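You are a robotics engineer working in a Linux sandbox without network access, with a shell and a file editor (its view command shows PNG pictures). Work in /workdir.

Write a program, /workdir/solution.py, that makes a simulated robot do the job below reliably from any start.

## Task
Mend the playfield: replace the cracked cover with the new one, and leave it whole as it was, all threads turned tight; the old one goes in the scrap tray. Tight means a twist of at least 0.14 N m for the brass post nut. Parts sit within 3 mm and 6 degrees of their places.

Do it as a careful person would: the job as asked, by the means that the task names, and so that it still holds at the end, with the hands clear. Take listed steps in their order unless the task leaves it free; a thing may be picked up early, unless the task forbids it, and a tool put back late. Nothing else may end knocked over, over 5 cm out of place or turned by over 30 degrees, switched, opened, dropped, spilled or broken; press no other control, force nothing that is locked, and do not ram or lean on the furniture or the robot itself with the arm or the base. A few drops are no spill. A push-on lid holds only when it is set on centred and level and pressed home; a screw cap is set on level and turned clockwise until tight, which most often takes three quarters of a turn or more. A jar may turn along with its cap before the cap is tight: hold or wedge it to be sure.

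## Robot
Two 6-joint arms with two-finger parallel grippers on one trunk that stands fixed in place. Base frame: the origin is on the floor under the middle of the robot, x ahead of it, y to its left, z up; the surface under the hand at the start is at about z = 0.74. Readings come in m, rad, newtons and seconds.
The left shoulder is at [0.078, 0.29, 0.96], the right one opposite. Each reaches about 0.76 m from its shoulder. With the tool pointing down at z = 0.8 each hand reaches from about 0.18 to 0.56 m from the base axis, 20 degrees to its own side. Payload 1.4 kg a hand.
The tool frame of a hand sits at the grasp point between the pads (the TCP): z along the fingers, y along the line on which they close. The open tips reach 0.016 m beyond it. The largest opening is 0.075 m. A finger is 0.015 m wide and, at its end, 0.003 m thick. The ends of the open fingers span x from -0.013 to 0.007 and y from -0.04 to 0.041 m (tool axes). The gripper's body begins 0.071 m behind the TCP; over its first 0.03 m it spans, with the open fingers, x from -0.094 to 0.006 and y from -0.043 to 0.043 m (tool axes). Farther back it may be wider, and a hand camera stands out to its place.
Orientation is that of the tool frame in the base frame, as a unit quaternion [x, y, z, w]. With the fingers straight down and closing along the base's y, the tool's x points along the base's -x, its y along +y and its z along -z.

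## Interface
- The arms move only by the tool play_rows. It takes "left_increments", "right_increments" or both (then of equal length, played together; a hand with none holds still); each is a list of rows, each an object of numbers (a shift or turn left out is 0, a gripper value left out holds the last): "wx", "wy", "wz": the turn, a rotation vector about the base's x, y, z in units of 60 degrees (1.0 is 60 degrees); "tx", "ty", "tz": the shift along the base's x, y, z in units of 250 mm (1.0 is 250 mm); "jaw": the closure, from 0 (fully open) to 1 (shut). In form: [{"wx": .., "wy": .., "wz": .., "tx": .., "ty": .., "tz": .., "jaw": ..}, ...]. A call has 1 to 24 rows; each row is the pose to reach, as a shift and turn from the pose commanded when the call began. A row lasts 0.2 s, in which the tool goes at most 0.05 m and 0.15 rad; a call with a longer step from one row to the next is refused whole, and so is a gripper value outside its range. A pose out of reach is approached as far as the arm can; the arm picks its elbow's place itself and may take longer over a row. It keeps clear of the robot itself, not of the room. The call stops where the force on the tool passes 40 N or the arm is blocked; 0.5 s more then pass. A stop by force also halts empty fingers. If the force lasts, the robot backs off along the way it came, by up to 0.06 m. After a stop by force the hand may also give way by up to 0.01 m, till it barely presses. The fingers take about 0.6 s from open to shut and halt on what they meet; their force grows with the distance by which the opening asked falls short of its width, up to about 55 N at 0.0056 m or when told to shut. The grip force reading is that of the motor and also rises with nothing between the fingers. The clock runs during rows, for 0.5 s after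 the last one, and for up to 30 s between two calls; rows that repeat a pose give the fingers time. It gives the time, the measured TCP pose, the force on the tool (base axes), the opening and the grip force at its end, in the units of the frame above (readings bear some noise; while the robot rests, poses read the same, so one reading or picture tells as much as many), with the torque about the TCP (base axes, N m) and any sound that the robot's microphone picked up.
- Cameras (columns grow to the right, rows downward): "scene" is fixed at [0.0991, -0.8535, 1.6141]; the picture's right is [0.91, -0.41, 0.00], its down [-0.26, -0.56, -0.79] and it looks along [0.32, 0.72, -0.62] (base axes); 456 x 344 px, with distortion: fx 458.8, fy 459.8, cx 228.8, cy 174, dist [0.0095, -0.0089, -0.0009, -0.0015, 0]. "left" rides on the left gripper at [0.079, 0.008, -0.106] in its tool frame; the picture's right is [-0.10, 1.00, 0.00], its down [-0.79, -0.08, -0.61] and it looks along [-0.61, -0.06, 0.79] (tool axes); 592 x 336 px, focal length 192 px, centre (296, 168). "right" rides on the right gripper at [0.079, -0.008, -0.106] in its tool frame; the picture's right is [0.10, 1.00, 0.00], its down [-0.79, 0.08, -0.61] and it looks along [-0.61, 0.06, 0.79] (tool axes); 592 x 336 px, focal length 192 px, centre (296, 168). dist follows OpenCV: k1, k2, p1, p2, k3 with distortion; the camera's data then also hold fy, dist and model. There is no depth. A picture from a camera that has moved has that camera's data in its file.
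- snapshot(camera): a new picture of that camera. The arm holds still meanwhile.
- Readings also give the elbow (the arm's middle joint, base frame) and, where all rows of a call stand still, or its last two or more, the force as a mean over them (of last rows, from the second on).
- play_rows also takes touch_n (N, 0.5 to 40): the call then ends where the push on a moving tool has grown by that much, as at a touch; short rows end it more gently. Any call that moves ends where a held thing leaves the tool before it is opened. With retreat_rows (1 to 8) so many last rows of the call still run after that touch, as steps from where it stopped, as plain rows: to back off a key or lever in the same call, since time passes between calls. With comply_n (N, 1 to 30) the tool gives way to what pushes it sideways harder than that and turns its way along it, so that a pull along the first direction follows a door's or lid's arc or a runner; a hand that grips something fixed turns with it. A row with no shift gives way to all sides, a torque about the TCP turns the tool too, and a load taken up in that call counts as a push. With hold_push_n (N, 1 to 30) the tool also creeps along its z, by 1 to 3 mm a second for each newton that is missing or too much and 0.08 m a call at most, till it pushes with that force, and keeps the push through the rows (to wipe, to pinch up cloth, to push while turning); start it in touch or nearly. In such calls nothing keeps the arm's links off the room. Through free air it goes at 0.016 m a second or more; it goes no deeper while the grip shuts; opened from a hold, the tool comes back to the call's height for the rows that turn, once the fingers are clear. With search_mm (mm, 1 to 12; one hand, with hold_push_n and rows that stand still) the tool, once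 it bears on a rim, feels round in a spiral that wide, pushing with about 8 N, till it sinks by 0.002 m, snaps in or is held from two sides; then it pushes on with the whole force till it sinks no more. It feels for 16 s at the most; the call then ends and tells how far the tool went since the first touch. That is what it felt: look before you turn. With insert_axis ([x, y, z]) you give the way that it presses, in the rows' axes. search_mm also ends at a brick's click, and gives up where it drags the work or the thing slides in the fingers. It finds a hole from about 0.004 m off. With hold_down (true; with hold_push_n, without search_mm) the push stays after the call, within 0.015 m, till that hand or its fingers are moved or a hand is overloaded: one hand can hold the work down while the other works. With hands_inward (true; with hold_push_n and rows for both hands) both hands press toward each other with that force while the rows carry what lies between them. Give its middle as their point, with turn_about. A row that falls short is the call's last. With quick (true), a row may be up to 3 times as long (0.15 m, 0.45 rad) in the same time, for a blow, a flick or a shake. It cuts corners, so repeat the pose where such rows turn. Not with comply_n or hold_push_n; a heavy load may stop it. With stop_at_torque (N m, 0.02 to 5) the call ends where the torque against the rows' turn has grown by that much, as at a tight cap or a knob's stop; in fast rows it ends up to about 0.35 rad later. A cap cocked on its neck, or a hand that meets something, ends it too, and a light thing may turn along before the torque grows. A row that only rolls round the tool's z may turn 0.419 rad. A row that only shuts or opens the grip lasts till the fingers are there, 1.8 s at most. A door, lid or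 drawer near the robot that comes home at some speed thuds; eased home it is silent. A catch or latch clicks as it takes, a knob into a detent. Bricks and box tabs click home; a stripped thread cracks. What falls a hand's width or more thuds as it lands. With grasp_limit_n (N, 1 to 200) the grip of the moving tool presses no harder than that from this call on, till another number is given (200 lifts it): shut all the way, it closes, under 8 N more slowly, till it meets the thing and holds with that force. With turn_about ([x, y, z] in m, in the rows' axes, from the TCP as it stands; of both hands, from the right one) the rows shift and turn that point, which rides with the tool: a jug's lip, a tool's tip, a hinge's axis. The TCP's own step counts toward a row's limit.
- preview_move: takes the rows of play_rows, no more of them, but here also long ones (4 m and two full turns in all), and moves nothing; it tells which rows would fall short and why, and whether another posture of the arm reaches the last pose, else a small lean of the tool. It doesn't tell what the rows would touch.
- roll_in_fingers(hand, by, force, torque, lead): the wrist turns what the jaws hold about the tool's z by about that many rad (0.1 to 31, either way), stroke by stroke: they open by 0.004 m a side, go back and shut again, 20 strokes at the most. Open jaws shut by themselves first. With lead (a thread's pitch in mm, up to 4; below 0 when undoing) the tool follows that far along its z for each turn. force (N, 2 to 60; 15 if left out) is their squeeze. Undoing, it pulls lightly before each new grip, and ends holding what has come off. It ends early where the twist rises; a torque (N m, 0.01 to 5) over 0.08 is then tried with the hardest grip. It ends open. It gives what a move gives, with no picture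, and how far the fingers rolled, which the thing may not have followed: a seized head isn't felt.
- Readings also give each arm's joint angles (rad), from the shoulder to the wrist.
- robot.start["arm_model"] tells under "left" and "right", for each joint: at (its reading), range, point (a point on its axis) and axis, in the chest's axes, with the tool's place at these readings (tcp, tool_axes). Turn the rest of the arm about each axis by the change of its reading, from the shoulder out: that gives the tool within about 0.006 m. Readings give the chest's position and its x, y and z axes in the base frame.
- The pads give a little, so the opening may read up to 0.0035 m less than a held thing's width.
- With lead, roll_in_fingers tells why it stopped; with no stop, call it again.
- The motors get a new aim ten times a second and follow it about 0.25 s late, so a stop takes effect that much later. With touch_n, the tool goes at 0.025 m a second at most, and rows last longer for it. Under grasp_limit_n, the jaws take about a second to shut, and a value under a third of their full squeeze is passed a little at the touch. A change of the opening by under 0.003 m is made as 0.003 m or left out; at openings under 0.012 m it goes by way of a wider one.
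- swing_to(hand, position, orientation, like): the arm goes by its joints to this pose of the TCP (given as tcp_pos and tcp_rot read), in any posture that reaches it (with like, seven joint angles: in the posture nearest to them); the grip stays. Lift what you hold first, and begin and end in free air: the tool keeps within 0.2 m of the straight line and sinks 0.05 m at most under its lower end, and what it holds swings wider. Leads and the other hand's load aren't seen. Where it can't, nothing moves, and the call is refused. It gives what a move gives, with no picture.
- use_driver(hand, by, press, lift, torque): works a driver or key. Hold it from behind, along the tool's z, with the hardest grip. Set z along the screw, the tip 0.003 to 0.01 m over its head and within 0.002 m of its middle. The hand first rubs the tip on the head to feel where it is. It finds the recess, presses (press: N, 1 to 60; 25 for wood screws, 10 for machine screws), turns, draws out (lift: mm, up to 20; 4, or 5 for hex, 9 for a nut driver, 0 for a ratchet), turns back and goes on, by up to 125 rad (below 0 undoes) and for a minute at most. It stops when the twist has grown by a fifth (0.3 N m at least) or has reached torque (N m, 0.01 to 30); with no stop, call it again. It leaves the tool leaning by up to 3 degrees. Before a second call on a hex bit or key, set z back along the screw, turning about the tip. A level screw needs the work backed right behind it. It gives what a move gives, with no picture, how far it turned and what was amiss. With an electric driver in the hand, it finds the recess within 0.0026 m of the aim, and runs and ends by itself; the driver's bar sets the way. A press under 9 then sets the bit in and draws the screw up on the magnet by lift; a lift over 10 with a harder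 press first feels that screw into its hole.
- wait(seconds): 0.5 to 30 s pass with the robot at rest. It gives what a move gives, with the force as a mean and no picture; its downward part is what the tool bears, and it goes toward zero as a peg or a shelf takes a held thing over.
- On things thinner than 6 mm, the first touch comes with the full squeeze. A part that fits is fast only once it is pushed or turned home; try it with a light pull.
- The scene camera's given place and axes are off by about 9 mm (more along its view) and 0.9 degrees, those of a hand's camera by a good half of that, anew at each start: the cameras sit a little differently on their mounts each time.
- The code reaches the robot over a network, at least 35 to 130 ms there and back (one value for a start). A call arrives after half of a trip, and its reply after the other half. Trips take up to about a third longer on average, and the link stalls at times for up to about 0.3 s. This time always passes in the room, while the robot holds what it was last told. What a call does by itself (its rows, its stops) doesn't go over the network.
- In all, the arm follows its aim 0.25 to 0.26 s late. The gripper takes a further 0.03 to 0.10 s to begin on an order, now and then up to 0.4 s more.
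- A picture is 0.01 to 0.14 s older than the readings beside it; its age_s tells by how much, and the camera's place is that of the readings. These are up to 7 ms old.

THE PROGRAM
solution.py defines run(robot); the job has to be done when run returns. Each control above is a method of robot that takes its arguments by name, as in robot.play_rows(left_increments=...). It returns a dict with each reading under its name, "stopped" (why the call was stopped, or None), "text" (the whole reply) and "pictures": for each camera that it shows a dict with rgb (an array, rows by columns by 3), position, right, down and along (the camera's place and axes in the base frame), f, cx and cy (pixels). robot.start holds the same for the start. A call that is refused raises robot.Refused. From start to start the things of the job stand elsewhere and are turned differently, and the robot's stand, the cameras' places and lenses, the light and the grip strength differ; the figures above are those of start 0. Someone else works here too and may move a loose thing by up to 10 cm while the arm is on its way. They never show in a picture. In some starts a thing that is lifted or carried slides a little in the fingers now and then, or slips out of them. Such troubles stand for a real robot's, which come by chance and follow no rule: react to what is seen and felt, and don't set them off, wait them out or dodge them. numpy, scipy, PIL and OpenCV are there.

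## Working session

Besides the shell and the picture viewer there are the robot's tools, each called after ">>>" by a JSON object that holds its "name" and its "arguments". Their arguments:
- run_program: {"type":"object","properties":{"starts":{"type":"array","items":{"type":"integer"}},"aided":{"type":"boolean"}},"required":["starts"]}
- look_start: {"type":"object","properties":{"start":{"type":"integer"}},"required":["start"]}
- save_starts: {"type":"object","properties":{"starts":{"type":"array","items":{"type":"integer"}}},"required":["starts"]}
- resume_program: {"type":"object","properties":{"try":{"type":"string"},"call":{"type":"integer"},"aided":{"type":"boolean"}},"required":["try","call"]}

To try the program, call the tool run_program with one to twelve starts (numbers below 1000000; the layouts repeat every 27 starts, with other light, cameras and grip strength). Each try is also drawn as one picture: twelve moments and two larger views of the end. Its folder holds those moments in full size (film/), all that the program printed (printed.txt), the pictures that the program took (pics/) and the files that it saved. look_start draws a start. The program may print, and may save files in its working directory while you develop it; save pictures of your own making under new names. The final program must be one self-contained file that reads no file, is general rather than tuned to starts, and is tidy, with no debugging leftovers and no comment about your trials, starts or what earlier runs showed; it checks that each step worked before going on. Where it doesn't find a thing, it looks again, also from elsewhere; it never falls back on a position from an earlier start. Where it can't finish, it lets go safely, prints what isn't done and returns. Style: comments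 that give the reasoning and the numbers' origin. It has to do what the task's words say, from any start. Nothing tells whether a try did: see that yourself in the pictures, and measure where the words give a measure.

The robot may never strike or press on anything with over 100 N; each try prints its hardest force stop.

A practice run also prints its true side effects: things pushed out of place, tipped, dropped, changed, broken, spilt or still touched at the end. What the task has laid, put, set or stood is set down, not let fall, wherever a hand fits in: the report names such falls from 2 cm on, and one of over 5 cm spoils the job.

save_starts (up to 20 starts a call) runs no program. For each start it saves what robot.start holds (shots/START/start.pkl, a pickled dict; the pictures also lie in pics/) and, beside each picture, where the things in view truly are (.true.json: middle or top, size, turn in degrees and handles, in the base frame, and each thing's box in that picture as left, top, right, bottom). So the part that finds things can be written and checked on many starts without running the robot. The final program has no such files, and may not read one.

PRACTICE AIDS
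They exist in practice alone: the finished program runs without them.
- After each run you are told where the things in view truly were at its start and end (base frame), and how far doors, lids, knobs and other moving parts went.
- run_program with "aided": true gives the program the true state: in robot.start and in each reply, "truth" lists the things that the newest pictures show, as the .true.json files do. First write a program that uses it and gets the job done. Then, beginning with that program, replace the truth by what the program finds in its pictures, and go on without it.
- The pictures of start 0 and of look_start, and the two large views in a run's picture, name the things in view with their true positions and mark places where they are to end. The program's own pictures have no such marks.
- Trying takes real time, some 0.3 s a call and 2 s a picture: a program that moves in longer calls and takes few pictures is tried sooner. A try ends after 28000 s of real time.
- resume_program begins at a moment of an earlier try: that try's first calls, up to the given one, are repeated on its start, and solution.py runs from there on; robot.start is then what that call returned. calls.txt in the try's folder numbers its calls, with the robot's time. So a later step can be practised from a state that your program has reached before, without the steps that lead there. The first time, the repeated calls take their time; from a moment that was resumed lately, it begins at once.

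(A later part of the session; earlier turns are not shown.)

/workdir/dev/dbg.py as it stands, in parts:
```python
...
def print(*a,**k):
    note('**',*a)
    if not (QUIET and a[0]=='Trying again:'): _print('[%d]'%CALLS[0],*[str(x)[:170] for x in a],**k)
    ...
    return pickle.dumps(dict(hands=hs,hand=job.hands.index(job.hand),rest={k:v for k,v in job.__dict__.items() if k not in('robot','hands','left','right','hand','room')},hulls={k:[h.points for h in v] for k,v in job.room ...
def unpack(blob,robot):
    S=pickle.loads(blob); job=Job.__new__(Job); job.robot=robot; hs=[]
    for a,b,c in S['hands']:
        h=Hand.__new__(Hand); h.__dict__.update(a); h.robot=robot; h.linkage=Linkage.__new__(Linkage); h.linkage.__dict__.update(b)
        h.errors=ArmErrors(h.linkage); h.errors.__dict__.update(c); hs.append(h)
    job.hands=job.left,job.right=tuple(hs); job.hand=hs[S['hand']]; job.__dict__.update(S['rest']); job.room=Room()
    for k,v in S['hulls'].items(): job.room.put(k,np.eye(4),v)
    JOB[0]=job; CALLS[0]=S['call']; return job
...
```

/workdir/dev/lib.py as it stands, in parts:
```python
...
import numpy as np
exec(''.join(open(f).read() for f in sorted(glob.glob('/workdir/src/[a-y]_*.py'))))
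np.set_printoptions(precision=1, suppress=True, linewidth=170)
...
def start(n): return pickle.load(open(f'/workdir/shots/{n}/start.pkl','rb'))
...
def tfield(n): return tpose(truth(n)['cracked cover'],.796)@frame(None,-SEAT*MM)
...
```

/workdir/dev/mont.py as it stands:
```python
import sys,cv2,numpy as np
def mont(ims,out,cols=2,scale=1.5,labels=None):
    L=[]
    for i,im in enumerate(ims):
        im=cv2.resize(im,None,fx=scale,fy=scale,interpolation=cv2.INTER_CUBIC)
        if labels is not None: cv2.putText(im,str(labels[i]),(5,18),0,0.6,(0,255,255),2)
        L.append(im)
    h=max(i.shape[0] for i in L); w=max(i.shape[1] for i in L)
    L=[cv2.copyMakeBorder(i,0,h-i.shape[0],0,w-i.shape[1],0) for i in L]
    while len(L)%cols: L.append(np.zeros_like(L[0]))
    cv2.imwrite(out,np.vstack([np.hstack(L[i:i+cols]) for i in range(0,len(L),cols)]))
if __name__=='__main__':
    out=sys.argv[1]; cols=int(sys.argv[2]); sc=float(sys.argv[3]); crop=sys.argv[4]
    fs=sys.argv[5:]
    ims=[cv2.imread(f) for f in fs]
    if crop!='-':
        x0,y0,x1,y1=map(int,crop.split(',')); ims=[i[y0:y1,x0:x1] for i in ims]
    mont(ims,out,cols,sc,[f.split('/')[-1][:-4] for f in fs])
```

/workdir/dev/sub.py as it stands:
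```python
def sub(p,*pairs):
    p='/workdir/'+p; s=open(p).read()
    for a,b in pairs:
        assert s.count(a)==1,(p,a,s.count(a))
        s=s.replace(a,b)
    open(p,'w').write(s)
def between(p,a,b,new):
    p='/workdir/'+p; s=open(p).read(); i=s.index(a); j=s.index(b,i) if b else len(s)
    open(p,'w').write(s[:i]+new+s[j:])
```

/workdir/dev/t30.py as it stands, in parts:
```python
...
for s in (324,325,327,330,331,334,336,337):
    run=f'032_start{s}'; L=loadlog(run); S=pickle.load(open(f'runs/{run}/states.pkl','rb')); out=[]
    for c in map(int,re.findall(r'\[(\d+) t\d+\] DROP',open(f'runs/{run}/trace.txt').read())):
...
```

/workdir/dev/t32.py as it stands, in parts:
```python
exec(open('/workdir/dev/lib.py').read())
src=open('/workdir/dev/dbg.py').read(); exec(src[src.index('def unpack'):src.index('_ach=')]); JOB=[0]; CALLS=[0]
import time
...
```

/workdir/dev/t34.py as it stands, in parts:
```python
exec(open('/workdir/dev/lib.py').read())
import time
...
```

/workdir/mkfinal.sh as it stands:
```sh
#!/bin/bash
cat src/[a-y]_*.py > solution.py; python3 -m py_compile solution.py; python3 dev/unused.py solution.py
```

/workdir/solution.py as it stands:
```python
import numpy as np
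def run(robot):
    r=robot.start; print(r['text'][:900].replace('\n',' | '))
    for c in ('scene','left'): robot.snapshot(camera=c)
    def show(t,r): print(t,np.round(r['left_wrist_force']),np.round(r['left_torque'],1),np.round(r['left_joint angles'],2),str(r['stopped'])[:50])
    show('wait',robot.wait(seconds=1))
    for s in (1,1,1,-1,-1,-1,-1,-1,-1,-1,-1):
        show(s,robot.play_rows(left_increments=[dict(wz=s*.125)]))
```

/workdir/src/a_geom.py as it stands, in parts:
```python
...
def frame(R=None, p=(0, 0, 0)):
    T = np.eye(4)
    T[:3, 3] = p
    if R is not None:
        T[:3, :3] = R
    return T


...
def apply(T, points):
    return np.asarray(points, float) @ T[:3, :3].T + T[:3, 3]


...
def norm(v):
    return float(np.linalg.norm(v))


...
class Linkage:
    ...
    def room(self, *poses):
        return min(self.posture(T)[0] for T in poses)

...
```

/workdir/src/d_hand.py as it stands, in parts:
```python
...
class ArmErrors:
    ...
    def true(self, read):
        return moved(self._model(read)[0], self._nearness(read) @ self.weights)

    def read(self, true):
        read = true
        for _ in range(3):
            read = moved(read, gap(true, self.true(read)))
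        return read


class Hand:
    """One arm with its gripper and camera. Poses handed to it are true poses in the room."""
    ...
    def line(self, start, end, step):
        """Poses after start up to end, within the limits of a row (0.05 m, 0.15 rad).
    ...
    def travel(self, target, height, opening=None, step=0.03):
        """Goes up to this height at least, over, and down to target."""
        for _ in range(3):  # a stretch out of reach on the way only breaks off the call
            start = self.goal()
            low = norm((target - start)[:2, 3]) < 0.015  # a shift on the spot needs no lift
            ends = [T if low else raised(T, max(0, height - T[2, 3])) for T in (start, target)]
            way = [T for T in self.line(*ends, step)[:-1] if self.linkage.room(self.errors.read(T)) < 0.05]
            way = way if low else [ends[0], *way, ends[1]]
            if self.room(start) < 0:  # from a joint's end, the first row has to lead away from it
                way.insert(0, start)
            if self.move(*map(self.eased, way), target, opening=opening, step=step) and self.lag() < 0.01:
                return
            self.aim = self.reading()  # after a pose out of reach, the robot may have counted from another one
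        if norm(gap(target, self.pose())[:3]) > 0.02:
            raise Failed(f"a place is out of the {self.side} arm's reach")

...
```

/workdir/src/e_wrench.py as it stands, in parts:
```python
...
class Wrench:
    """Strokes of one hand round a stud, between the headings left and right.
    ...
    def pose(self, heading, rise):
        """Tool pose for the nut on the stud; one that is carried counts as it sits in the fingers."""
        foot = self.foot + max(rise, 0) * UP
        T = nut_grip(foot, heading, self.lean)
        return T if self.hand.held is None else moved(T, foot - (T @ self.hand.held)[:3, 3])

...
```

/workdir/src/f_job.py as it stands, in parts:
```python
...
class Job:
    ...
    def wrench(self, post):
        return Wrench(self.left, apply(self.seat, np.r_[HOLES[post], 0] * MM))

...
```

```bash
cd /workdir; cp old/final_046.py solution.py; grep -n "^class Linkage" -A82 src/a_geom.py | cut -d- -f2- | cut -c1-125; python3 -c "
import pickle;s=pickle.load(open('shots/0/start.pkl','rb'));print([j['range'] for j in s['arm_model']['left']['joints']] if 'joints' in s['arm_model']['left'] else s['arm_model']['left'].keys())"
```

```text
105:class Linkage:
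    """Closed-form posture of one arm; the link lengths come from the robot's arm_model."""

    def __init__(self, start, side):
        model = start["arm_model"][side]
        joints = [0, 1, 3, 4, 5, 6]  # the third entry is a dummy without an axis
        points = np.array(model["point"])[joints] + start["chest position"]
        axes = np.array(model["axis"])[joints]
        at = np.array(model["at"])[joints]
        self.limits = np.array(model["range"])[joints]
        self.base = np.r_[points[0, :2], points[1, 2]]
        self.offset = norm(points[1] - self.base)
        upper, fore = points[2] - points[1], points[3] - points[2]
        self.upper, self.fore = norm(upper), norm(fore)
        self.straight = at[2] - np.arccos(unit(upper) @ unit(fore))  # elbow reading at full stretch
        centre = points[4] + axes[4] * (axes[4] @ (points[5] - points[4]))  # the last two axes meet here
        self.link = norm(centre - points[3])
        self.tool = np.array(model["tool_axes"]) @ (np.add(model["tcp"], start["chest position"]) - centre)

    def posture(self, T):
        """(room, axes, points): the least angle to a joint's end, and the joints' lines."""
        R = T[:3, :3]
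        centre = T[:3, 3] - R @ self.tool
        out = unit((centre - self.base) * [1, 1, 0])
        side = np.array([-out[1], out[0], 0.0])
        pitch = np.arctan2(R[:, 2] @ out, R[2, 2]) % (2 * np.pi)
        link = np.sin(pitch) * out + np.cos(pitch) * UP
        ahead = np.sin(pitch) * UP - np.cos(pitch) * out
        wrist, shoulder = centre - self.link * link, self.base + self.offset * out
        r, h = (wrist - shoulder) @ out, wrist[2] - shoulder[2]
        cos = (r * r + h * h - self.upper ** 2 - self.fore ** 2) / (2 * self.upper * self.fore)
        bend = np.arccos(np.clip(cos, -1, 1))
        lift = np.arctan2(r, h) - np.arctan2(self.fore * np.sin(bend), self.upper + self.fore * np.cos(bend))
        q = np.array([lift, bend + self.straight, pitch - lift - bend - self.straight,
                      np.pi / 2 + np.arcsin(np.clip(R[:, 2] @ side, -1, 1)),
                      np.arctan2(R[:, 1] @ ahead, -R[:, 0] @ ahead)])
        # Near full stretch the arm is stiff and its force reading poor: 0.3 rad counts as the elbow's end.
        room = min((q - self.limits[1:, 0]).min(), (self.limits[1:, 1] - q).min(), bend - 0.3 - max(cos - 1, 0))
        elbow = shoulder + self.upper * (np.sin(lift) * out + np.cos(lift) * UP)
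        return (room, np.array([UP, side, side, side, ahead, R[:, 2]]),
                np.array([self.base, shoulder, elbow, wrist, centre, centre]))

    def outward(self, point):
        return np.arctan2(point[1] - self.base[1], point[0] - self.base[0])

    def heading(self, T):
        """The direction square to the closing line, within half a turn of the arm's own."""
        out = self.outward(T[:3, 3])
        return out + wrap(np.arctan2(-T[0, 1], T[1, 1]) - out)

    def room(self, *poses):
        return min(self.posture(T)[0] for T in poses)

    def jacobian(self, T):
        _, axes, points = self.posture(T)
        return np.vstack([np.cross(axes, T[:3, 3] - points).T, axes.T])


dict_keys(['at', 'range', 'point', 'axis', 'slides', 'tcp', 'tool_axes'])
```

```bash
cd /workdir; cat > dev/t35.py <<'EOF'
src=''.join(open(f).read() for f in sorted(__import__('glob').glob('/workdir/src/[a-y]_*.py')))
exec(open('/workdir/dev/lib.py').read())
exec(src.replace('bend - 0.3 - max','bend - B[0] - max').replace("        elbow = shoulder +","        B[1]=bend\n        elbow = shoulder +")); B=[.3,0]
class R: pass
for n in (0,1,3,6,7,10,13,24):
    r=R(); r.start=start(n); h=Hand(r,'left'); seat=tfield(n)@frame(None,SEAT*MM); line='%2d'%n
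    for post in (FAR,NEAR):
        for b in (.3,.45,.6,.75):
            B[0]=b
            try: w=Wrench(h,apply(seat,np.r_[HOLES[post],0]*MM))
            except Failed: line+=' ------'; continue
            bs=[]
            for hd in np.linspace(w.right,w.left,9): h.linkage.room(w.pose(hd,.028)); bs.append(B[1])
            line+=' %2.0f/%3.0f/%.2f'%(np.degrees(w.lean),np.degrees(w.left-w.right),min(bs))
        line+=' |'
    print(line)
print(h.linkage.straight)
EOF
python3 dev/t35.py
```

```text
 0 20/120/0.44 25/120/0.59 35/120/0.81 35/100/0.97 | 10/200/0.85 10/200/0.85 10/200/0.85 15/160/0.88 |
 1 10/200/0.74 10/200/0.74 10/200/0.74 20/140/0.88 | 10/200/1.22 10/200/1.22 10/200/1.22 10/200/1.22 |
 3 10/200/0.68 10/200/0.68 15/160/0.72 25/140/0.89 | 10/200/1.32 10/200/1.32 10/200/1.32 10/200/1.32 |
 6 15/140/0.45 25/140/0.64 25/120/0.76 35/120/0.94 | 10/200/0.90 10/200/0.90 10/200/0.90 10/200/0.90 |
 7 10/200/0.94 10/200/0.94 10/200/0.94 10/200/0.94 | 10/200/1.43 10/200/1.43 10/200/1.43 10/200/1.43 |
10 30/140/0.51 25/120/0.58 35/120/0.81 35/100/0.96 | 10/200/1.02 10/200/1.02 10/200/1.02 10/200/1.02 |
13 30/100/0.47 35/100/0.66 35/ 80/0.82 35/ 60/0.92 | 20/140/0.52 25/140/0.61 25/120/0.74 35/120/0.92 |
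24 10/200/1.25 10/200/1.25 10/200/1.25 10/200/1.25 | 10/200/1.67 10/200/1.67 10/200/1.67 10/200/1.67 |
0.23996273190572825
```

```bash
cd /workdir; cat > dev/t36.py <<'EOF'
src=''.join(open(f).read() for f in sorted(__import__('glob').glob('/workdir/src/[a-y]_*.py')))
exec(open('/workdir/dev/lib.py').read())
exec(src.replace("        elbow = shoulder +","        B[1]=bend\n        elbow = shoulder +")); B=[.3,0]
s_=open('/workdir/dev/dbg.py').read(); exec(s_[s_.index('def unpack'):s_.index('_ach=')]); JOB=[0]; CALLS=[0]
class Stop(Exception): pass
def play(h,aims,*a,**k):
    bs=[]
    for T in aims: h.linkage.room(T); bs.append(B[1])
    off=max(norm((h.errors.true(T)@np.r_[PAD,1])[:2]-w.foot[:2]) for T in aims)
    print('  lean %.0f rows %d min bend %.2f off axis %.1f mm'%(np.degrees(w.lean),len(aims),min(bs),off/MM),end=';'); raise Stop
Hand.play=play
for run in ('048_start438','037_start429','042_start405','042_start418'):
    S=pickle.load(open(f'runs/{run}/states.pkl','rb')); job=unpack(S[sorted(S)[-3]],None); h=job.left; h.held=None; print(run,end='')
    for post in (FAR,NEAR):
        w=job.wrench(post); h.aim=h.errors.read(w.pose(w.left,0))
        try: h.travel(w.pose(w.right,.028),CLEAR,NUT_OPENING)
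        except Stop: pass
    print()
EOF
python3 dev/t36.py; cat > /tmp/ed.py <<'EOF'
exec(open('/workdir/dev/sub.py').read())
sub('src/d_hand.py',('''        """Goes up to this height at least, over, and down to target."""
''','''        """Goes up to this height at least, over, and down to target.

        The arm's errors change along a wide turn, so every sixth pose on the way is corrected
        for them too; else the tool would tip by some degrees, enough to stretch the elbow.
        """
'''),
('''            way = [T for T in self.line(*ends, step)[:-1] if self.linkage.room(self.errors.read(T)) < 0.05]
''','''            way = [T for k, T in enumerate(self.line(*ends, step)[:-1])
                   if k % 6 == 5 or self.linkage.room(self.errors.read(T)) < 0.05]
'''))
EOF
python3 /tmp/ed.py; python3 dev/t36.py
```

```text
048_start438  lean 10 rows 28 min bend 0.11 off axis 4.4 mm;  lean 10 rows 28 min bend 0.84 off axis 4.6 mm;
037_start429  lean 10 rows 28 min bend 1.26 off axis 3.5 mm;  lean 10 rows 28 min bend 1.69 off axis 3.2 mm;
042_start405  lean 25 rows 19 min bend 0.49 off axis 1.8 mm;  lean 10 rows 28 min bend 0.82 off axis 2.0 mm;
042_start418  lean 35 rows 17 min bend 0.57 off axis 3.0 mm;  lean 15 rows 21 min bend 0.47 off axis 2.6 mm;
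048_start438  lean 10 rows 28 min bend 0.51 off axis 2.1 mm;  lean 10 rows 28 min bend 0.98 off axis 2.0 mm;
037_start429  lean 10 rows 28 min bend 1.26 off axis 2.1 mm;  lean 10 rows 28 min bend 1.69 off axis 2.0 mm;
042_start405  lean 25 rows 19 min bend 0.49 off axis 2.4 mm;  lean 10 rows 28 min bend 0.86 off axis 2.0 mm;
042_start418  lean 35 rows 17 min bend 0.57 off axis 2.9 mm;  lean 15 rows 21 min bend 0.47 off axis 2.0 mm;
```

```bash
cd /workdir; ./mkfinal.sh; cp solution.py old/final_050.py; cp -r src old/src_050
```

```text
unused: ['run']
attrs never read: []
long lines []
```

>>> {"name": "run_program", "arguments": {"starts": [465]}}

```text
start 465: the program ran to its end; ended at 906 s after 418 calls; force stops 0; side effects: none; picture: runs/050_start465/film.png
truly, at the start (base frame, m): new cover middle [0.381, 0.187, 0.755], turned -101.0 degrees; brass post nut middle [0.508, 0.049, 0.803], turned -78.0 degrees; brass post nut middle [0.409, -0.008, 0.803], turned -78.0 degrees; cracked cover middle [0.459, 0.02, 0.794], turned -78.0 degrees; scrap top [0.5, -0.211, 0.744], turned -78.0 degrees; cover rest middle [0.375, 0.195, 0.747], turned -101.0 degrees; scrap tray middle [0.5, -0.211, 0.752], turned -78.0 degrees; playfield leaflet middle [0.698, 0.034, 0.873], turned -78.0 degrees
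truly, at the end (base frame, m): new cover middle [0.459, 0.02, 0.794], turned -79.0 degrees; brass post nut middle [0.508, 0.049, 0.803], turned -88.0 degrees; brass post nut middle [0.409, -0.008, 0.803], turned -54.0 degrees; cracked cover middle [0.501, -0.214, 0.745], turned -79.0 degrees; scrap top [0.5, -0.211, 0.744], turned -78.0 degrees; long shooter spring middle [0.538, -0.469, 0.784], turned -78.0 degrees; spring peg block middle [0.548, -0.518, 0.75], turned -78.0 degrees; brass shooter collar middle [0.558, -0.567, 0.755], turned -78.0 degrees; cover rest middle [0.375, 0.195, 0.747], turned -101.0 degrees; scrap tray middle [0.5, -0.211, 0.752], turned -78.0 degrees; shooter rod middle [0.586, -0.704, 0.841], turned -78.0 degrees
Trying again: a cover is not where it was
A nut is tight: it holds 0.21 N m.
A nut is tight: it holds 0.20 N m.
A nut is tight: it holds 0.35 N m.
A nut is tight: it holds 0.21 N m.
```

>>> {"name": "run_program", "arguments": {"starts": [461,462,467,469,470,472,474,475,477,479,482,483]}}

```text
start 461: the program ran to its end; ended at 861 s after 393 calls; force stops 0; side effects: none; picture: runs/051_start461/film.png
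truly, at the start (base frame, m): new cover middle [0.312, 0.222, 0.755], turned -69.0 degrees; brass post nut middle [0.508, 0.119, 0.803], turned -78.0 degrees; brass post nut middle [0.409, 0.062, 0.803], turned -78.0 degrees; cracked cover middle [0.459, 0.091, 0.794], turned -78.0 degrees; scrap top [0.5, -0.14, 0.744], turned -78.0 degrees; cover rest middle [0.304, 0.225, 0.747], turned -69.0 degrees; scrap tray middle [0.5, -0.14, 0.752], turned -78.0 degrees; playfield leaflet middle [0.698, 0.104, 0.873], turned -78.0 degrees
truly, at the end (base frame, m): new cover middle [0.459, 0.091, 0.794], turned -78.0 degrees; brass post nut middle [0.508, 0.119, 0.803], turned -70.0 degrees; brass post nut middle [0.409, 0.062, 0.803], turned -65.0 degrees; cracked cover middle [0.5, -0.143, 0.745], turned -79.0 degrees; scrap top [0.499, -0.138, 0.744], turned -79.0 degrees; long shooter spring middle [0.538, -0.398, 0.784], turned -78.0 degrees; short barrel spring middle [0.548, -0.447, 0.759], turned -78.0 degrees; cover rest middle [0.304, 0.225, 0.747], turned -69.0 degrees; spring peg block middle [0.548, -0.447, 0.75], turned -78.0 degrees; shooter rod middle [0.586, -0.633, 0.841], turned -78.0 degrees
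A nut is tight: it holds 0.21 N m.
A nut is tight: it holds 0.20 N m.
A nut is tight: it holds 0.20 N m.
A nut is tight: it holds 0.23 N m.

start 462: the program ran to its end; ended at 849 s after 394 calls; force stops 0; side effects: none; picture: runs/051_start462/film.png
truly, at the start (base frame, m): new cover middle [0.491, 0.381, 0.755], turned -66.0 degrees; brass post nut middle [0.543, 0.226, 0.803], turned -78.0 degrees; brass post nut middle [0.445, 0.169, 0.803], turned -78.0 degrees; cracked cover middle [0.494, 0.197, 0.794], turned -78.0 degrees; scrap top [0.535, -0.034, 0.744], turned -78.0 degrees; cover rest middle [0.482, 0.384, 0.747], turned -66.0 degrees; scrap tray middle [0.535, -0.034, 0.752], turned -78.0 degrees
truly, at the end (base frame, m): new cover middle [0.495, 0.197, 0.794], turned -78.0 degrees; brass post nut middle [0.543, 0.226, 0.803], turned -68.0 degrees; brass post nut middle [0.445, 0.169, 0.803], turned -58.0 degrees; cracked cover middle [0.536, -0.039, 0.745], turned -79.0 degrees; cover rest middle [0.482, 0.384, 0.747], turned -66.0 degrees; brass shooter collar middle [0.593, -0.39, 0.755], turned -78.0 degrees; short barrel spring middle [0.583, -0.341, 0.759], turned -78.0 degrees; long shooter spring middle [0.573, -0.292, 0.784], turned -78.0 degrees; spring peg block middle [0.583, -0.341, 0.75], turned -78.0 degrees
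A nut is tight: it holds 0.22 N m.
A nut is tight: it holds 0.20 N m.
A nut is tight: it holds 0.21 N m.
A nut is tight: it holds 0.21 N m.

start 467: the program ran to its end; ended at 856 s after 398 calls; force stops 0; side effects: none; picture: runs/051_start467/film.png
truly, at the start (base frame, m): new cover middle [0.318, 0.298, 0.755], turned -89.0 degrees; brass post nut middle [0.508, 0.19, 0.803], turned -78.0 degrees; brass post nut middle [0.409, 0.133, 0.803], turned -78.0 degrees; cracked cover middle [0.459, 0.162, 0.794], turned -78.0 degrees; scrap top [0.5, -0.07, 0.744], turned -78.0 degrees; cover rest middle [0.311, 0.304, 0.747], turned -89.0 degrees; scrap tray middle [0.5, -0.07, 0.752], turned -78.0 degrees; playfield leaflet middle [0.698, 0.175, 0.873], turned -78.0 degrees; long shooter spring middle [0.538, -0.327, 0.784], turned -78.0 degrees
truly, at the end (base frame, m): new cover middle [0.458, 0.161, 0.794], turned -79.0 degrees; brass post nut middle [0.508, 0.19, 0.803], turned -70.0 degrees; brass post nut middle [0.409, 0.133, 0.803], turned -74.0 degrees; cover rest middle [0.311, 0.304, 0.747], turned -89.0 degrees; long shooter spring middle [0.538, -0.327, 0.784], turned -78.0 degrees; short barrel spring middle [0.548, -0.376, 0.759], turned -78.0 degrees; brass shooter collar middle [0.558, -0.425, 0.755], turned -78.0 degrees; spring peg block middle [0.548, -0.376, 0.75], turned -78.0 degrees; shooter rod middle [0.586, -0.563, 0.841], turned -78.0 degrees
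A nut is tight: it holds 0.26 N m.
A nut is tight: it holds 0.24 N m.
A nut is tight: it holds 0.33 N m.
A nut is tight: it holds 0.29 N m.

start 469: the program ran to its end; ended at 952 s after 452 calls; force stops 0; side effects: none; picture: runs/051_start469/film.png
truly, at the start (base frame, m): new cover middle [0.518, 0.351, 0.755], turned -56.0 degrees; brass post nut middle [0.579, 0.19, 0.803], turned -78.0 degrees; brass post nut middle [0.48, 0.133, 0.803], turned -78.0 degrees; cracked cover middle [0.529, 0.162, 0.794], turned -78.0 degrees; scrap top [0.571, -0.07, 0.744], turned -78.0 degrees; cover rest middle [0.509, 0.353, 0.747], turned -56.0 degrees; scrap tray middle [0.571, -0.07, 0.752], turned -78.0 degrees
truly, at the end (base frame, m): new cover middle [0.528, 0.161, 0.794], turned -79.0 degrees; brass post nut middle [0.579, 0.19, 0.803], turned -67.0 degrees; brass post nut middle [0.48, 0.133, 0.803], turned -69.0 degrees; cracked cover middle [0.57, -0.077, 0.745], turned -77.0 degrees; scrap top [0.571, -0.07, 0.744], turned -78.0 degrees; cover rest middle [0.508, 0.353, 0.747], turned -56.0 degrees; long shooter spring middle [0.608, -0.327, 0.784], turned -78.0 degrees; short barrel spring middle [0.618, -0.376, 0.759], turned -78.0 degrees; brass shooter collar middle [0.628, -0.425, 0.755], turned -78.0 degrees; spring peg block middle [0.618, -0.376, 0.75], turned -78.0 degrees
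A nut is tight: it holds 0.19 N m.
A nut is tight: it holds 0.19 N m.
A nut is tight: it holds 0.21 N m.
A nut is tight: it holds 0.25 N m.

start 470: the program ran to its end; ended at 853 s after 394 calls; force stops 0; side effects: none; picture: runs/051_start470/film.png
truly, at the start (base frame, m): new cover middle [0.294, 0.141, 0.755], turned -39.0 degrees; brass post nut middle [0.508, 0.049, 0.803], turned -78.0 degrees; brass post nut middle [0.409, -0.008, 0.803], turned -78.0 degrees; cracked cover middle [0.459, 0.02, 0.794], turned -78.0 degrees; scrap top [0.5, -0.211, 0.744], turned -78.0 degrees; cover rest middle [0.285, 0.14, 0.747], turned -39.0 degrees; scrap tray middle [0.5, -0.211, 0.752], turned -78.0 degrees; playfield leaflet middle [0.698, 0.034, 0.873], turned -78.0 degrees
truly, at the end (base frame, m): new cover middle [0.458, 0.019, 0.794], turned -78.0 degrees; brass post nut middle [0.508, 0.049, 0.803], turned -59.0 degrees; brass post nut middle [0.409, -0.008, 0.803], turned -63.0 degrees; long shooter spring middle [0.538, -0.469, 0.784], turned -78.0 degrees; spring peg block middle [0.548, -0.518, 0.75], turned -78.0 degrees; cover rest middle [0.285, 0.14, 0.747], turned -39.0 degrees; shooter rod middle [0.586, -0.704, 0.841], turned -78.0 degrees; scrap tray middle [0.499, -0.208, 0.752], turned -78.0 degrees
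A nut is tight: it holds 0.23 N m.
A nut is tight: it holds 0.20 N m.
A nut is tight: it holds 0.26 N m.
A nut is tight: it holds 0.21 N m.

start 472: the program ran to its end; ended at 918 s after 442 calls; force stops 0; side effects: none; picture: runs/051_start472/film.png
truly, at the start (base frame, m): new cover middle [0.489, 0.161, 0.755], turned -62.0 degrees; brass post nut middle [0.543, 0.013, 0.803], turned -78.0 degrees; brass post nut middle [0.445, -0.044, 0.803], turned -78.0 degrees; cracked cover middle [0.494, -0.015, 0.794], turned -78.0 degrees; scrap top [0.535, -0.247, 0.744], turned -78.0 degrees; cover rest middle [0.48, 0.163, 0.747], turned -62.0 degrees; scrap tray middle [0.535, -0.247, 0.752], turned -78.0 degrees
truly, at the end (base frame, m): new cover middle [0.494, -0.016, 0.794], turned -78.0 degrees; brass post nut middle [0.543, 0.013, 0.803], turned 26.0 degrees; brass post nut middle [0.445, -0.044, 0.803], turned -60.0 degrees; cracked cover middle [0.536, -0.251, 0.745], turned -78.0 degrees; scrap top [0.535, -0.247, 0.744], turned -78.0 degrees; long shooter spring middle [0.573, -0.504, 0.784], turned -78.0 degrees; spring peg block middle [0.583, -0.553, 0.75], turned -78.0 degrees; scrap tray middle [0.535, -0.247, 0.752], turned -78.0 degrees; cover rest middle [0.48, 0.163, 0.747], turned -62.0 degrees; shooter rod middle [0.621, -0.739, 0.841], turned -78.0 degrees
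A nut is tight: it holds 0.21 N m.
A nut is tight: it holds 0.24 N m.
A nut is tight: it holds 0.23 N m.
A nut is tight: it holds 0.22 N m.

start 474: the program ran to its end; ended at 415 s after 221 calls; force stops 1, the hardest at 40 N; side effects: none; picture: runs/051_start474/film.png
truly, at the start (base frame, m): new cover middle [0.329, 0.163, 0.755], turned -45.0 degrees; brass post nut middle [0.543, 0.084, 0.803], turned -78.0 degrees; brass post nut middle [0.445, 0.027, 0.803], turned -78.0 degrees; cracked cover middle [0.494, 0.056, 0.794], turned -78.0 degrees; scrap top [0.535, -0.176, 0.744], turned -78.0 degrees; cover rest middle [0.319, 0.162, 0.747], turned -45.0 degrees; scrap tray middle [0.535, -0.176, 0.752], turned -78.0 degrees
truly, at the end (base frame, m): new cover middle [0.329, 0.163, 0.755], turned -45.0 degrees; brass post nut middle [0.543, 0.084, 0.808], turned -64.0 degrees; brass post nut middle [0.418, 0.077, 0.772], turned -146.0 degrees; cracked cover middle [0.493, 0.056, 0.794], turned -78.0 degrees; scrap top [0.535, -0.176, 0.744], turned -78.0 degrees; long shooter spring middle [0.573, -0.434, 0.784], turned -78.0 degrees; spring peg block middle [0.583, -0.482, 0.75], turned -78.0 degrees; cover rest middle [0.319, 0.162, 0.747], turned -45.0 degrees; shooter rod middle [0.621, -0.669, 0.841], turned -78.0 degrees
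Trying again: the left arm stopped: stopped in row 7 (left hand): the force on the tool passed its limit at 40 N (the readings are from after the stop); the commanded pose is now the measured one
Trying again: the left hand lost what it held
Trying again: the fingers lost the nut on its stud
Trying again: the fingers lost the nut on its stud
Trying again: the fingers lost the nut on its stud
Trying again: the fingers lost the nut on its stud
Trying again: the fingers lost the nut on its stud
Trying again: the fingers lost the nut on its stud
Trying again: the fingers lost the nut on its stud
Trying again: the fingers lost the nut on its stud
Not done: take off the far nut, scrap the old cover, fit the new cover, put on the far nut, put on the near nut, tighten the far nut again, tighten the near nut again

start 475: the program ran to its end; ended at 951 s after 477 calls; force stops 0; side effects: none; picture: runs/051_start475/film.png
truly, at the start (base frame, m): new cover middle [0.474, 0.173, 0.755], turned -115.0 degrees; brass post nut middle [0.543, 0.013, 0.803], turned -78.0 degrees; brass post nut middle [0.445, -0.044, 0.803], turned -78.0 degrees; cracked cover middle [0.494, -0.015, 0.794], turned -78.0 degrees; scrap top [0.535, -0.247, 0.744], turned -78.0 degrees; cover rest middle [0.47, 0.181, 0.747], turned -115.0 degrees; scrap tray middle [0.535, -0.247, 0.752], turned -78.0 degrees; long shooter spring middle [0.573, -0.504, 0.784], turned -78.0 degrees
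truly, at the end (base frame, m): new cover middle [0.495, -0.015, 0.794], turned -78.0 degrees; brass post nut middle [0.543, 0.013, 0.803], turned -75.0 degrees; brass post nut middle [0.445, -0.044, 0.803], turned -51.0 degrees; cracked cover middle [0.536, -0.251, 0.745], turned -79.0 degrees; scrap top [0.535, -0.247, 0.744], turned -78.0 degrees; short barrel spring middle [0.583, -0.553, 0.759], turned -78.0 degrees; spring peg block middle [0.583, -0.553, 0.75], turned -78.0 degrees; scrap tray middle [0.535, -0.247, 0.752], turned -78.0 degrees; brass shooter collar middle [0.593, -0.602, 0.755], turned -78.0 degrees; cover rest middle [0.47, 0.181, 0.747], turned -115.0 degrees
A nut is tight: it holds 0.20 N m.
A nut is tight: it holds 0.24 N m.
A nut is tight: it holds 0.28 N m.
A nut is tight: it holds 0.24 N m.

start 477: the program ran to its end; ended at 824 s after 379 calls; force stops 0; side effects: none; picture: runs/051_start477/film.png
truly, at the start (base frame, m): new cover middle [0.342, 0.225, 0.755], turned -56.0 degrees; brass post nut middle [0.508, 0.119, 0.803], turned -78.0 degrees; brass post nut middle [0.409, 0.062, 0.803], turned -78.0 degrees; cracked cover middle [0.459, 0.091, 0.794], turned -78.0 degrees; scrap top [0.5, -0.14, 0.744], turned -78.0 degrees; cover rest middle [0.333, 0.226, 0.747], turned -56.0 degrees; scrap tray middle [0.5, -0.14, 0.752], turned -78.0 degrees; playfield leaflet middle [0.698, 0.104, 0.873], turned -78.0 degrees
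truly, at the end (base frame, m): new cover middle [0.458, 0.091, 0.794], turned -78.0 degrees; brass post nut middle [0.508, 0.119, 0.803], turned -73.0 degrees; brass post nut middle [0.409, 0.062, 0.803], turned -61.0 degrees; long shooter spring middle [0.538, -0.398, 0.784], turned -78.0 degrees; short barrel spring middle [0.548, -0.447, 0.759], turned -78.0 degrees; cover rest middle [0.333, 0.226, 0.747], turned -56.0 degrees; spring peg block middle [0.548, -0.447, 0.75], turned -78.0 degrees; shooter rod middle [0.586, -0.633, 0.841], turned -78.0 degrees
A nut is tight: it holds 0.23 N m.
A nut is tight: it holds 0.20 N m.
A nut is tight: it holds 0.26 N m.
A nut is tight: it holds 0.20 N m.

start 479: the program ran to its end; ended at 885 s after 419 calls; force stops 0; side effects: none; picture: runs/051_start479/film.png
truly, at the start (base frame, m): new cover middle [0.382, 0.22, 0.755], turned -50.0 degrees; brass post nut middle [0.543, 0.084, 0.803], turned -78.0 degrees; brass post nut middle [0.445, 0.027, 0.803], turned -78.0 degrees; cracked cover middle [0.494, 0.056, 0.794], turned -78.0 degrees; scrap top [0.535, -0.176, 0.744], turned -78.0 degrees; cover rest middle [0.373, 0.22, 0.747], turned -50.0 degrees; scrap tray middle [0.535, -0.176, 0.752], turned -78.0 degrees
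truly, at the end (base frame, m): new cover middle [0.493, 0.056, 0.794], turned -79.0 degrees; brass post nut middle [0.543, 0.084, 0.803], turned -57.0 degrees; brass post nut middle [0.445, 0.027, 0.803], turned -70.0 degrees; cracked cover middle [0.537, -0.18, 0.745], turned -78.0 degrees; scrap top [0.535, -0.176, 0.744], turned -78.0 degrees; cover rest middle [0.373, 0.22, 0.747], turned -50.0 degrees; long shooter spring middle [0.573, -0.434, 0.784], turned -78.0 degrees; short barrel spring middle [0.583, -0.482, 0.759], turned -78.0 degrees; spring peg block middle [0.583, -0.482, 0.75], turned -78.0 degrees; shooter rod middle [0.621, -0.669, 0.841], turned -78.0 degrees
Trying again: the new cover does not go over the studs
A nut is tight: it holds 0.22 N m.
A nut is tight: it holds 0.24 N m.
A nut is tight: it holds 0.25 N m.
A nut is tight: it holds 0.25 N m.

start 482: the program ran to its end; ended at 858 s after 411 calls; force stops 0; side effects: none; picture: runs/051_start482/film.png
truly, at the start (base frame, m): new cover middle [0.485, 0.233, 0.755], turned -80.0 degrees; brass post nut middle [0.543, 0.084, 0.803], turned -78.0 degrees; brass post nut middle [0.445, 0.027, 0.803], turned -78.0 degrees; cracked cover middle [0.494, 0.056, 0.794], turned -78.0 degrees; scrap top [0.535, -0.176, 0.744], turned -78.0 degrees; cover rest middle [0.477, 0.238, 0.747], turned -80.0 degrees; scrap tray middle [0.535, -0.176, 0.752], turned -78.0 degrees
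truly, at the end (base frame, m): new cover middle [0.494, 0.055, 0.794], turned -78.0 degrees; brass post nut middle [0.543, 0.084, 0.803], turned -25.0 degrees; brass post nut middle [0.445, 0.027, 0.803], turned -64.0 degrees; cracked cover middle [0.536, -0.181, 0.745], turned -79.0 degrees; scrap top [0.535, -0.176, 0.744], turned -78.0 degrees; long shooter spring middle [0.573, -0.434, 0.784], turned -78.0 degrees; short barrel spring middle [0.583, -0.482, 0.759], turned -78.0 degrees; spring peg block middle [0.583, -0.482, 0.75], turned -78.0 degrees; cover rest middle [0.477, 0.238, 0.747], turned -80.0 degrees; shooter rod middle [0.621, -0.669, 0.841], turned -78.0 degrees
A nut is tight: it holds 0.24 N m.
A nut is tight: it holds 0.26 N m.
A nut is tight: it holds 0.23 N m.
A nut is tight: it holds 0.23 N m.

start 483: the program ran to its end; ended at 849 s after 376 calls; force stops 0; side effects: none; picture: runs/051_start483/film.png
truly, at the start (base frame, m): new cover middle [0.249, 0.313, 0.755], turned -70.0 degrees; brass post nut middle [0.472, 0.226, 0.803], turned -78.0 degrees; brass post nut middle [0.374, 0.169, 0.803], turned -78.0 degrees; cracked cover middle [0.423, 0.197, 0.794], turned -78.0 degrees; scrap top [0.465, -0.034, 0.744], turned -78.0 degrees; cover rest middle [0.24, 0.316, 0.747], turned -70.0 degrees; scrap tray middle [0.465, -0.034, 0.752], turned -78.0 degrees; long shooter spring middle [0.502, -0.292, 0.784], turned -78.0 degrees
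truly, at the end (base frame, m): new cover middle [0.424, 0.197, 0.794], turned -79.0 degrees; brass post nut middle [0.472, 0.226, 0.803], turned -62.0 degrees; brass post nut middle [0.374, 0.169, 0.803], turned -110.0 degrees; cracked cover middle [0.462, -0.038, 0.745], turned -79.0 degrees; scrap top [0.465, -0.034, 0.744], turned -78.0 degrees; cover rest middle [0.24, 0.316, 0.747], turned -70.0 degrees; shooter rod middle [0.55, -0.527, 0.841], turned -78.0 degrees; brass shooter collar middle [0.522, -0.39, 0.755], turned -78.0 degrees; short barrel spring middle [0.512, -0.341, 0.759], turned -78.0 degrees; long shooter spring middle [0.502, -0.292, 0.784], turned -78.0 degrees; spring peg block middle [0.512, -0.341, 0.75], turned -78.0 degrees; shooter housing middle [0.581, -0.674, 0.762], turned -78.0 degrees
A nut is tight: it holds 0.21 N m.
A nut is tight: it holds 0.24 N m.
A nut is tight: it holds 0.20 N m.
A nut is tight: it holds 0.19 N m.
```

```bash
cd /workdir; awk '$1>=70 && $1<=150 {printf "%s%s%.1f ", $1, substr($4,1,1), $2-p} {p=$2}' runs/051_start474/calls.txt | sed 's/s0\.[01]/s/g'; echo; ls runs/051_start474/pics | grep png | sed 's/_left.png//' | tr '\n' ' '
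```

```text
70p1.2 71p1.2 72p2.0 73s 74p2.5 75s 76p2.8 77s0.2 78p1.5 79s 80p2.4 81p1.5 82p1.4 83p3.2 84p2.8 85p1.5 86p3.0 87p2.9 88p1.4 89p1.4 90p3.1 91p3.2 92p1.0 93p1.3 94p1.1 95s 96p2.5 97s 98p2.7 99s0.2 100p1.5 101s 102p2.6 103p1.4 104p3.0 105p2.5 106p1.4 107p1.5 108p3.1 109p2.8 110p1.5 111p1.4 112p3.0 113p3.3 114p1.0 115p1.2 116p1.2 117s 118p2.6 119s 120p2.7 121s 122p1.5 123s 124p2.6 125p1.4 126p1.4 127p3.1 128p2.4 129p1.4 130p1.5 131p3.1 132p3.4 133p1.0 134p1.3 135p1.2 136s 137p2.5 138s 139p2.8 140s 141p1.4 142s 143p1.2 144s 145p2.4 146p1.5 147p1.4 148p3.5 149p2.5 150p1.0 
000 000_right.png 000_scene.png 004_right.png 008 011 013 016 018 068 072 074 077 079 081 083 095 097 099 102 120 122 125 127 145 147 149 152 166 168 170 172 175 184 187 189 191 193 203 205 207 209 211 220 222 224 226 228 242 245 247 249 251 
```

```bash
cd /workdir && cmp solution.py old/final_050.py && echo same && wc -l src/*.py && cat src/e_wrench.py
```

```text
same
   162 src/a_geom.py
   206 src/b_models.py
   383 src/c_vision.py
   291 src/d_hand.py
   199 src/e_wrench.py
   747 src/f_job.py
  1988 total
# ---------------------------------------------------------------- gripping and turning a nut

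PAD = np.array([0, 0, 10 * MM])  # the spot between the pads that takes things, 5.6 mm short of the tips
CLEAR = COVER_TOP + 0.05  # the TCP's height between places: the tips pass 2 cm over the nuts
LEANS = np.radians(np.arange(10, 46, 5))  # beyond these the camera's case comes down to the table
ALL_LEANS = np.radians([-30, -15, 0, 15, 30, 38, 45])  # leaning back, the gripper's body does so
NUT_OPENING, LET_GO = 0.034, 0.059  # a nut is 20 mm wide, a cover 44 to 49 in the grip
TIGHT = 0.14  # N m, from the task


def grip_pose(point, heading, lean):
    return tool_pose(point, heading, lean, PAD)


def tip_depth(lean):
    """How far the fingertips' lowest corner lies below the spot PAD."""
    return 5.6 * MM * np.cos(lean) + 6.5 * MM * abs(np.sin(lean))


def nut_grip(foot, heading, lean):
    """Tool pose for a nut that stands on the point foot: the tips stay 4 mm above that."""
    return grip_pose(foot + (tip_depth(lean) + 4 * MM) * UP, heading, lean)


def loose_grip(nut, heading, lean, short):
    """Tool pose for a nut that rests in any way, with the pads so far short of its middle.

    Unless it is upright, its head reaches the ground, so the tips go 2.5 mm deeper.
    """
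    foot = np.r_[apply(nut, HEAD)[:2], apply(nut, NUT)[:, 2].min() - 2.5 * MM * (tilt_of(nut) > 0.1)]
    return nut_grip(foot - short * rot(heading * UP)[:, 0], heading, lean)


def righting_lean(held):
    """The lean at which a nut that sits so in the fingers is upright."""
    return np.arctan2(-held[0, 2], -held[2, 2])


def tumble_cost(held, lean):
    """How badly a nut that sits so in the fingers is served by setting it down at this lean.

    It falls back on its collar from a tilt of 36 degrees, so 25 are safe, and these cost under 2.
    Beyond that it is the turn still to be made in further moves, each of which takes it at
    a small lean and sets it down at a large one. Held askew or by its faces it cannot be turned.
    """
    left = wrap(righting_lean(held) - lean)
    if abs(held[1, 2]) > 0.4:
        return 40 - abs(held[1, 2])
    return 3 * abs(left) if abs(left) < np.radians(25) else 2 + 4 * (left % (2 * np.pi))


def holds_nut(hand):
    return 0.015 < hand.opening() < 0.023


class Wrench:
    """Strokes of one hand round a stud, between the headings left and right.

    The jaws close along a level line and the hand swings about the stud's own axis, so it
    may lean as much as its reach needs. A nut's rise is its height above the cover.
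    Pads that slip round a nut twist it with about 0.008 N m for each newton of squeeze,
    so the squeeze serves as a torque limit.
    """

    def __init__(self, hand, foot):
        self.hand, self.foot = hand, foot
        out, step = hand.linkage.outward(foot), np.radians(10)
        plans = []
        for lean in LEANS[:6]:
            def fits(heading):
                return hand.room(*(nut_grip(foot + dz * UP, heading, lean) for dz in (0, 0.035))) > 0.1
            ends = [next((k for k in range(11) if not fits(out + sign * k * step)), 11) - 1 for sign in (-1, 1)]
            # A long stroke saves time, but a steep hand judges a nut's place better.
            plans.append((sum(ends) * step - 3 * lean, lean, out - ends[0] * step, out + ends[1] * step))
        _, self.lean, self.right, self.left = max(plans)
        if self.left - self.right < 0.5:
            raise Failed("a stud is out of reach")

    def pose(self, heading, rise):
        """Tool pose for the nut on the stud; one that is carried counts as it sits in the fingers."""
        foot = self.foot + max(rise, 0) * UP
        T = nut_grip(foot, heading, self.lean)
        return T if self.hand.held is None else moved(T, foot - (T @ self.hand.held)[:3, 3])

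    def arc(self, start, end, rise, rise_after):
        """Read poses for quick rows of up to 0.3 rad."""
        n = int(abs(end - start) / 0.3) + 1
        return [self.hand.errors.read(self.pose(*at)) for at in np.linspace((start, rise), (end, rise_after), n + 1)]

    def turn(self, start, end, rise, squeeze):
        """Shuts the jaws on the nut and turns it, following the thread. Gives its new rise."""
        after = rise + PITCH * (end - start) / (2 * np.pi)
        self.hand.play([self.hand.aim] + self.arc(start, end, rise, after)[1:], 0, quick=True, grasp_limit_n=squeeze)
        if not holds_nut(self.hand):
            raise Failed("the fingers lost the nut on its stud")
        return after

    def reset(self, start, end, rise):
        """Lets off any pull, opens the jaws and swings them back round the nut."""
        aims = self.arc(start, end, rise, rise)
        self.hand.held = self.hand.shape = None
        aims = aims[:1] * 3 + self.arc(start, end, rise, rise)[1:]
        self.hand.play(aims + aims[-1:], [None] * 2 + [NUT_OPENING] * (len(aims) - 1), quick=True)

    def comes_up(self):
        """A light pull. The arm gives 2 N for each mm, so 6 mm make about 12 N on a nut that is fast."""
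        start = self.hand.reading()[2, 3]
        for least in (2 * MM, 7 * MM):
            pressed = max(0, self.hand.reading()[2, 3] - self.hand.aim[2, 3])
            self.hand.nudge((pressed + 6 * MM) * UP, 3 * MM, rest=1)
            if self.hand.reading()[2, 3] - start < least:
                return False
        return True

    def look_over(self, start, end):
        """The nut's rise as seen from just above at three headings, or None if it is not on the stud.

        It is where the line of sight to the bore meets the stud's axis; should no look show the
        bore, it counts as halfway. The looks also teach the arm its errors along the stroke.
        """
        halfway, scores, rises = self.foot + THREAD / 2 * UP, [], []
        for heading in np.linspace(start, end, 3):
            self.hand.travel(self.pose(heading, 0.028), CLEAR, NUT_OPENING)
            view = self.hand.look()
            scores.append(match_nut(view, [frame(None, halfway)], 3 * MM)[0][0])
            bore = find_bore(view, halfway + BORE, 8 * MM)
            if bore is not None:
                ray = bore - view.pose[:3, 3]
                miss = bore + ray * ((self.foot - bore)[:2] @ ray[:2]) / (ray[:2] @ ray[:2]) - self.foot - BORE
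                if norm(miss[:2]) < 2.5 * MM:
                    rises.append(miss[2])
        # About half of what a nut earns (see match_nut); a bare stud has no brass to show.
        return float(np.median(rises or [THREAD / 2])) if np.mean(scores) > 150 else None

    def rise_of_held(self):
        return (self.hand.look(learn=False).tool @ self.hand.held)[2, 3] - self.foot[2]

    def straddle(self, heading, rise):
        """Lowers the open fingers round the nut."""
        self.hand.move(self.pose(heading, rise), step=0.012)
        self.hand.approach(lambda view: self.pose(heading, rise), (), 3 * MM)

    def undo(self, rise):
        """Turns the nut off and lifts it; the first two strokes take the hardest grip, to free it."""
        self.straddle(self.right, rise)
        for stroke in itertools.count():
            rise = self.turn(self.right, self.left, rise, 200 if stroke < 2 else 30)
            if self.comes_up():
                self.hand.held, self.hand.shape = inv(self.pose(0, 0)) @ frame(None, self.foot), NUT
                return
            if rise > THREAD + 3 * PITCH:
                raise Failed("a nut does not come off")
            self.reset(self.left, self.right, rise)

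    def catches(self):
        """Gives the nut that stands on the stud's tip a first stroke, and tells if it is then fast.

        The hand aims 3 mm below the thread's start, which presses with about 6 N.
        """
        self.turn(self.left, self.right, THREAD - 3 * MM, 30)
        return not self.comes_up()

    def run_down(self):
        """Turns the nut home with a light grip, which cannot strip it should it be cocked."""
        rise = THREAD - PITCH * (self.left - self.right) / (2 * np.pi)
        while True:
            self.reset(self.right, self.left, rise)
            if rise < -0.05 * PITCH:
                return
            rise = self.turn(self.left, self.right, rise, 18)

    def drag(self):
        """Mean twist against six small clockwise steps; the pads stick and slip, so one says little."""
        twists = []
        for heading in self.left - min((self.left - self.right) / 8, 0.17) * np.arange(1, 8):
            self.hand.move(self.pose(heading, 0), rest=0)
            twists.append(self.hand.twist())
        return np.mean(twists[1:]), heading

    def tighten(self):
        """Turns till the pads slip at well over the twist asked for, the arm's own friction taken off.

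        The twist reading is coarse, so a light grip must show 1.4 times that; the hardest is the last resort.
        """
        self.straddle(self.left, 0)
        idle, heading = self.drag()
        for squeeze, margin in [(38, 1.4), (46, 1.3)] + [(200, 1.1)] * 4:
            self.reset(heading, self.left, 0)
            self.hand.jaws(0, grasp_limit_n=squeeze)
            twist, heading = self.drag()
            if holds_nut(self.hand) and twist - idle > margin * TIGHT:
                print(f"A nut is tight: it holds {twist - idle:.2f} N m.")
                self.hand.release(NUT_OPENING)
                return
            self.turn(heading, self.right, 0, squeeze)
            heading = self.right
        raise Failed("a nut does not get tight")
```

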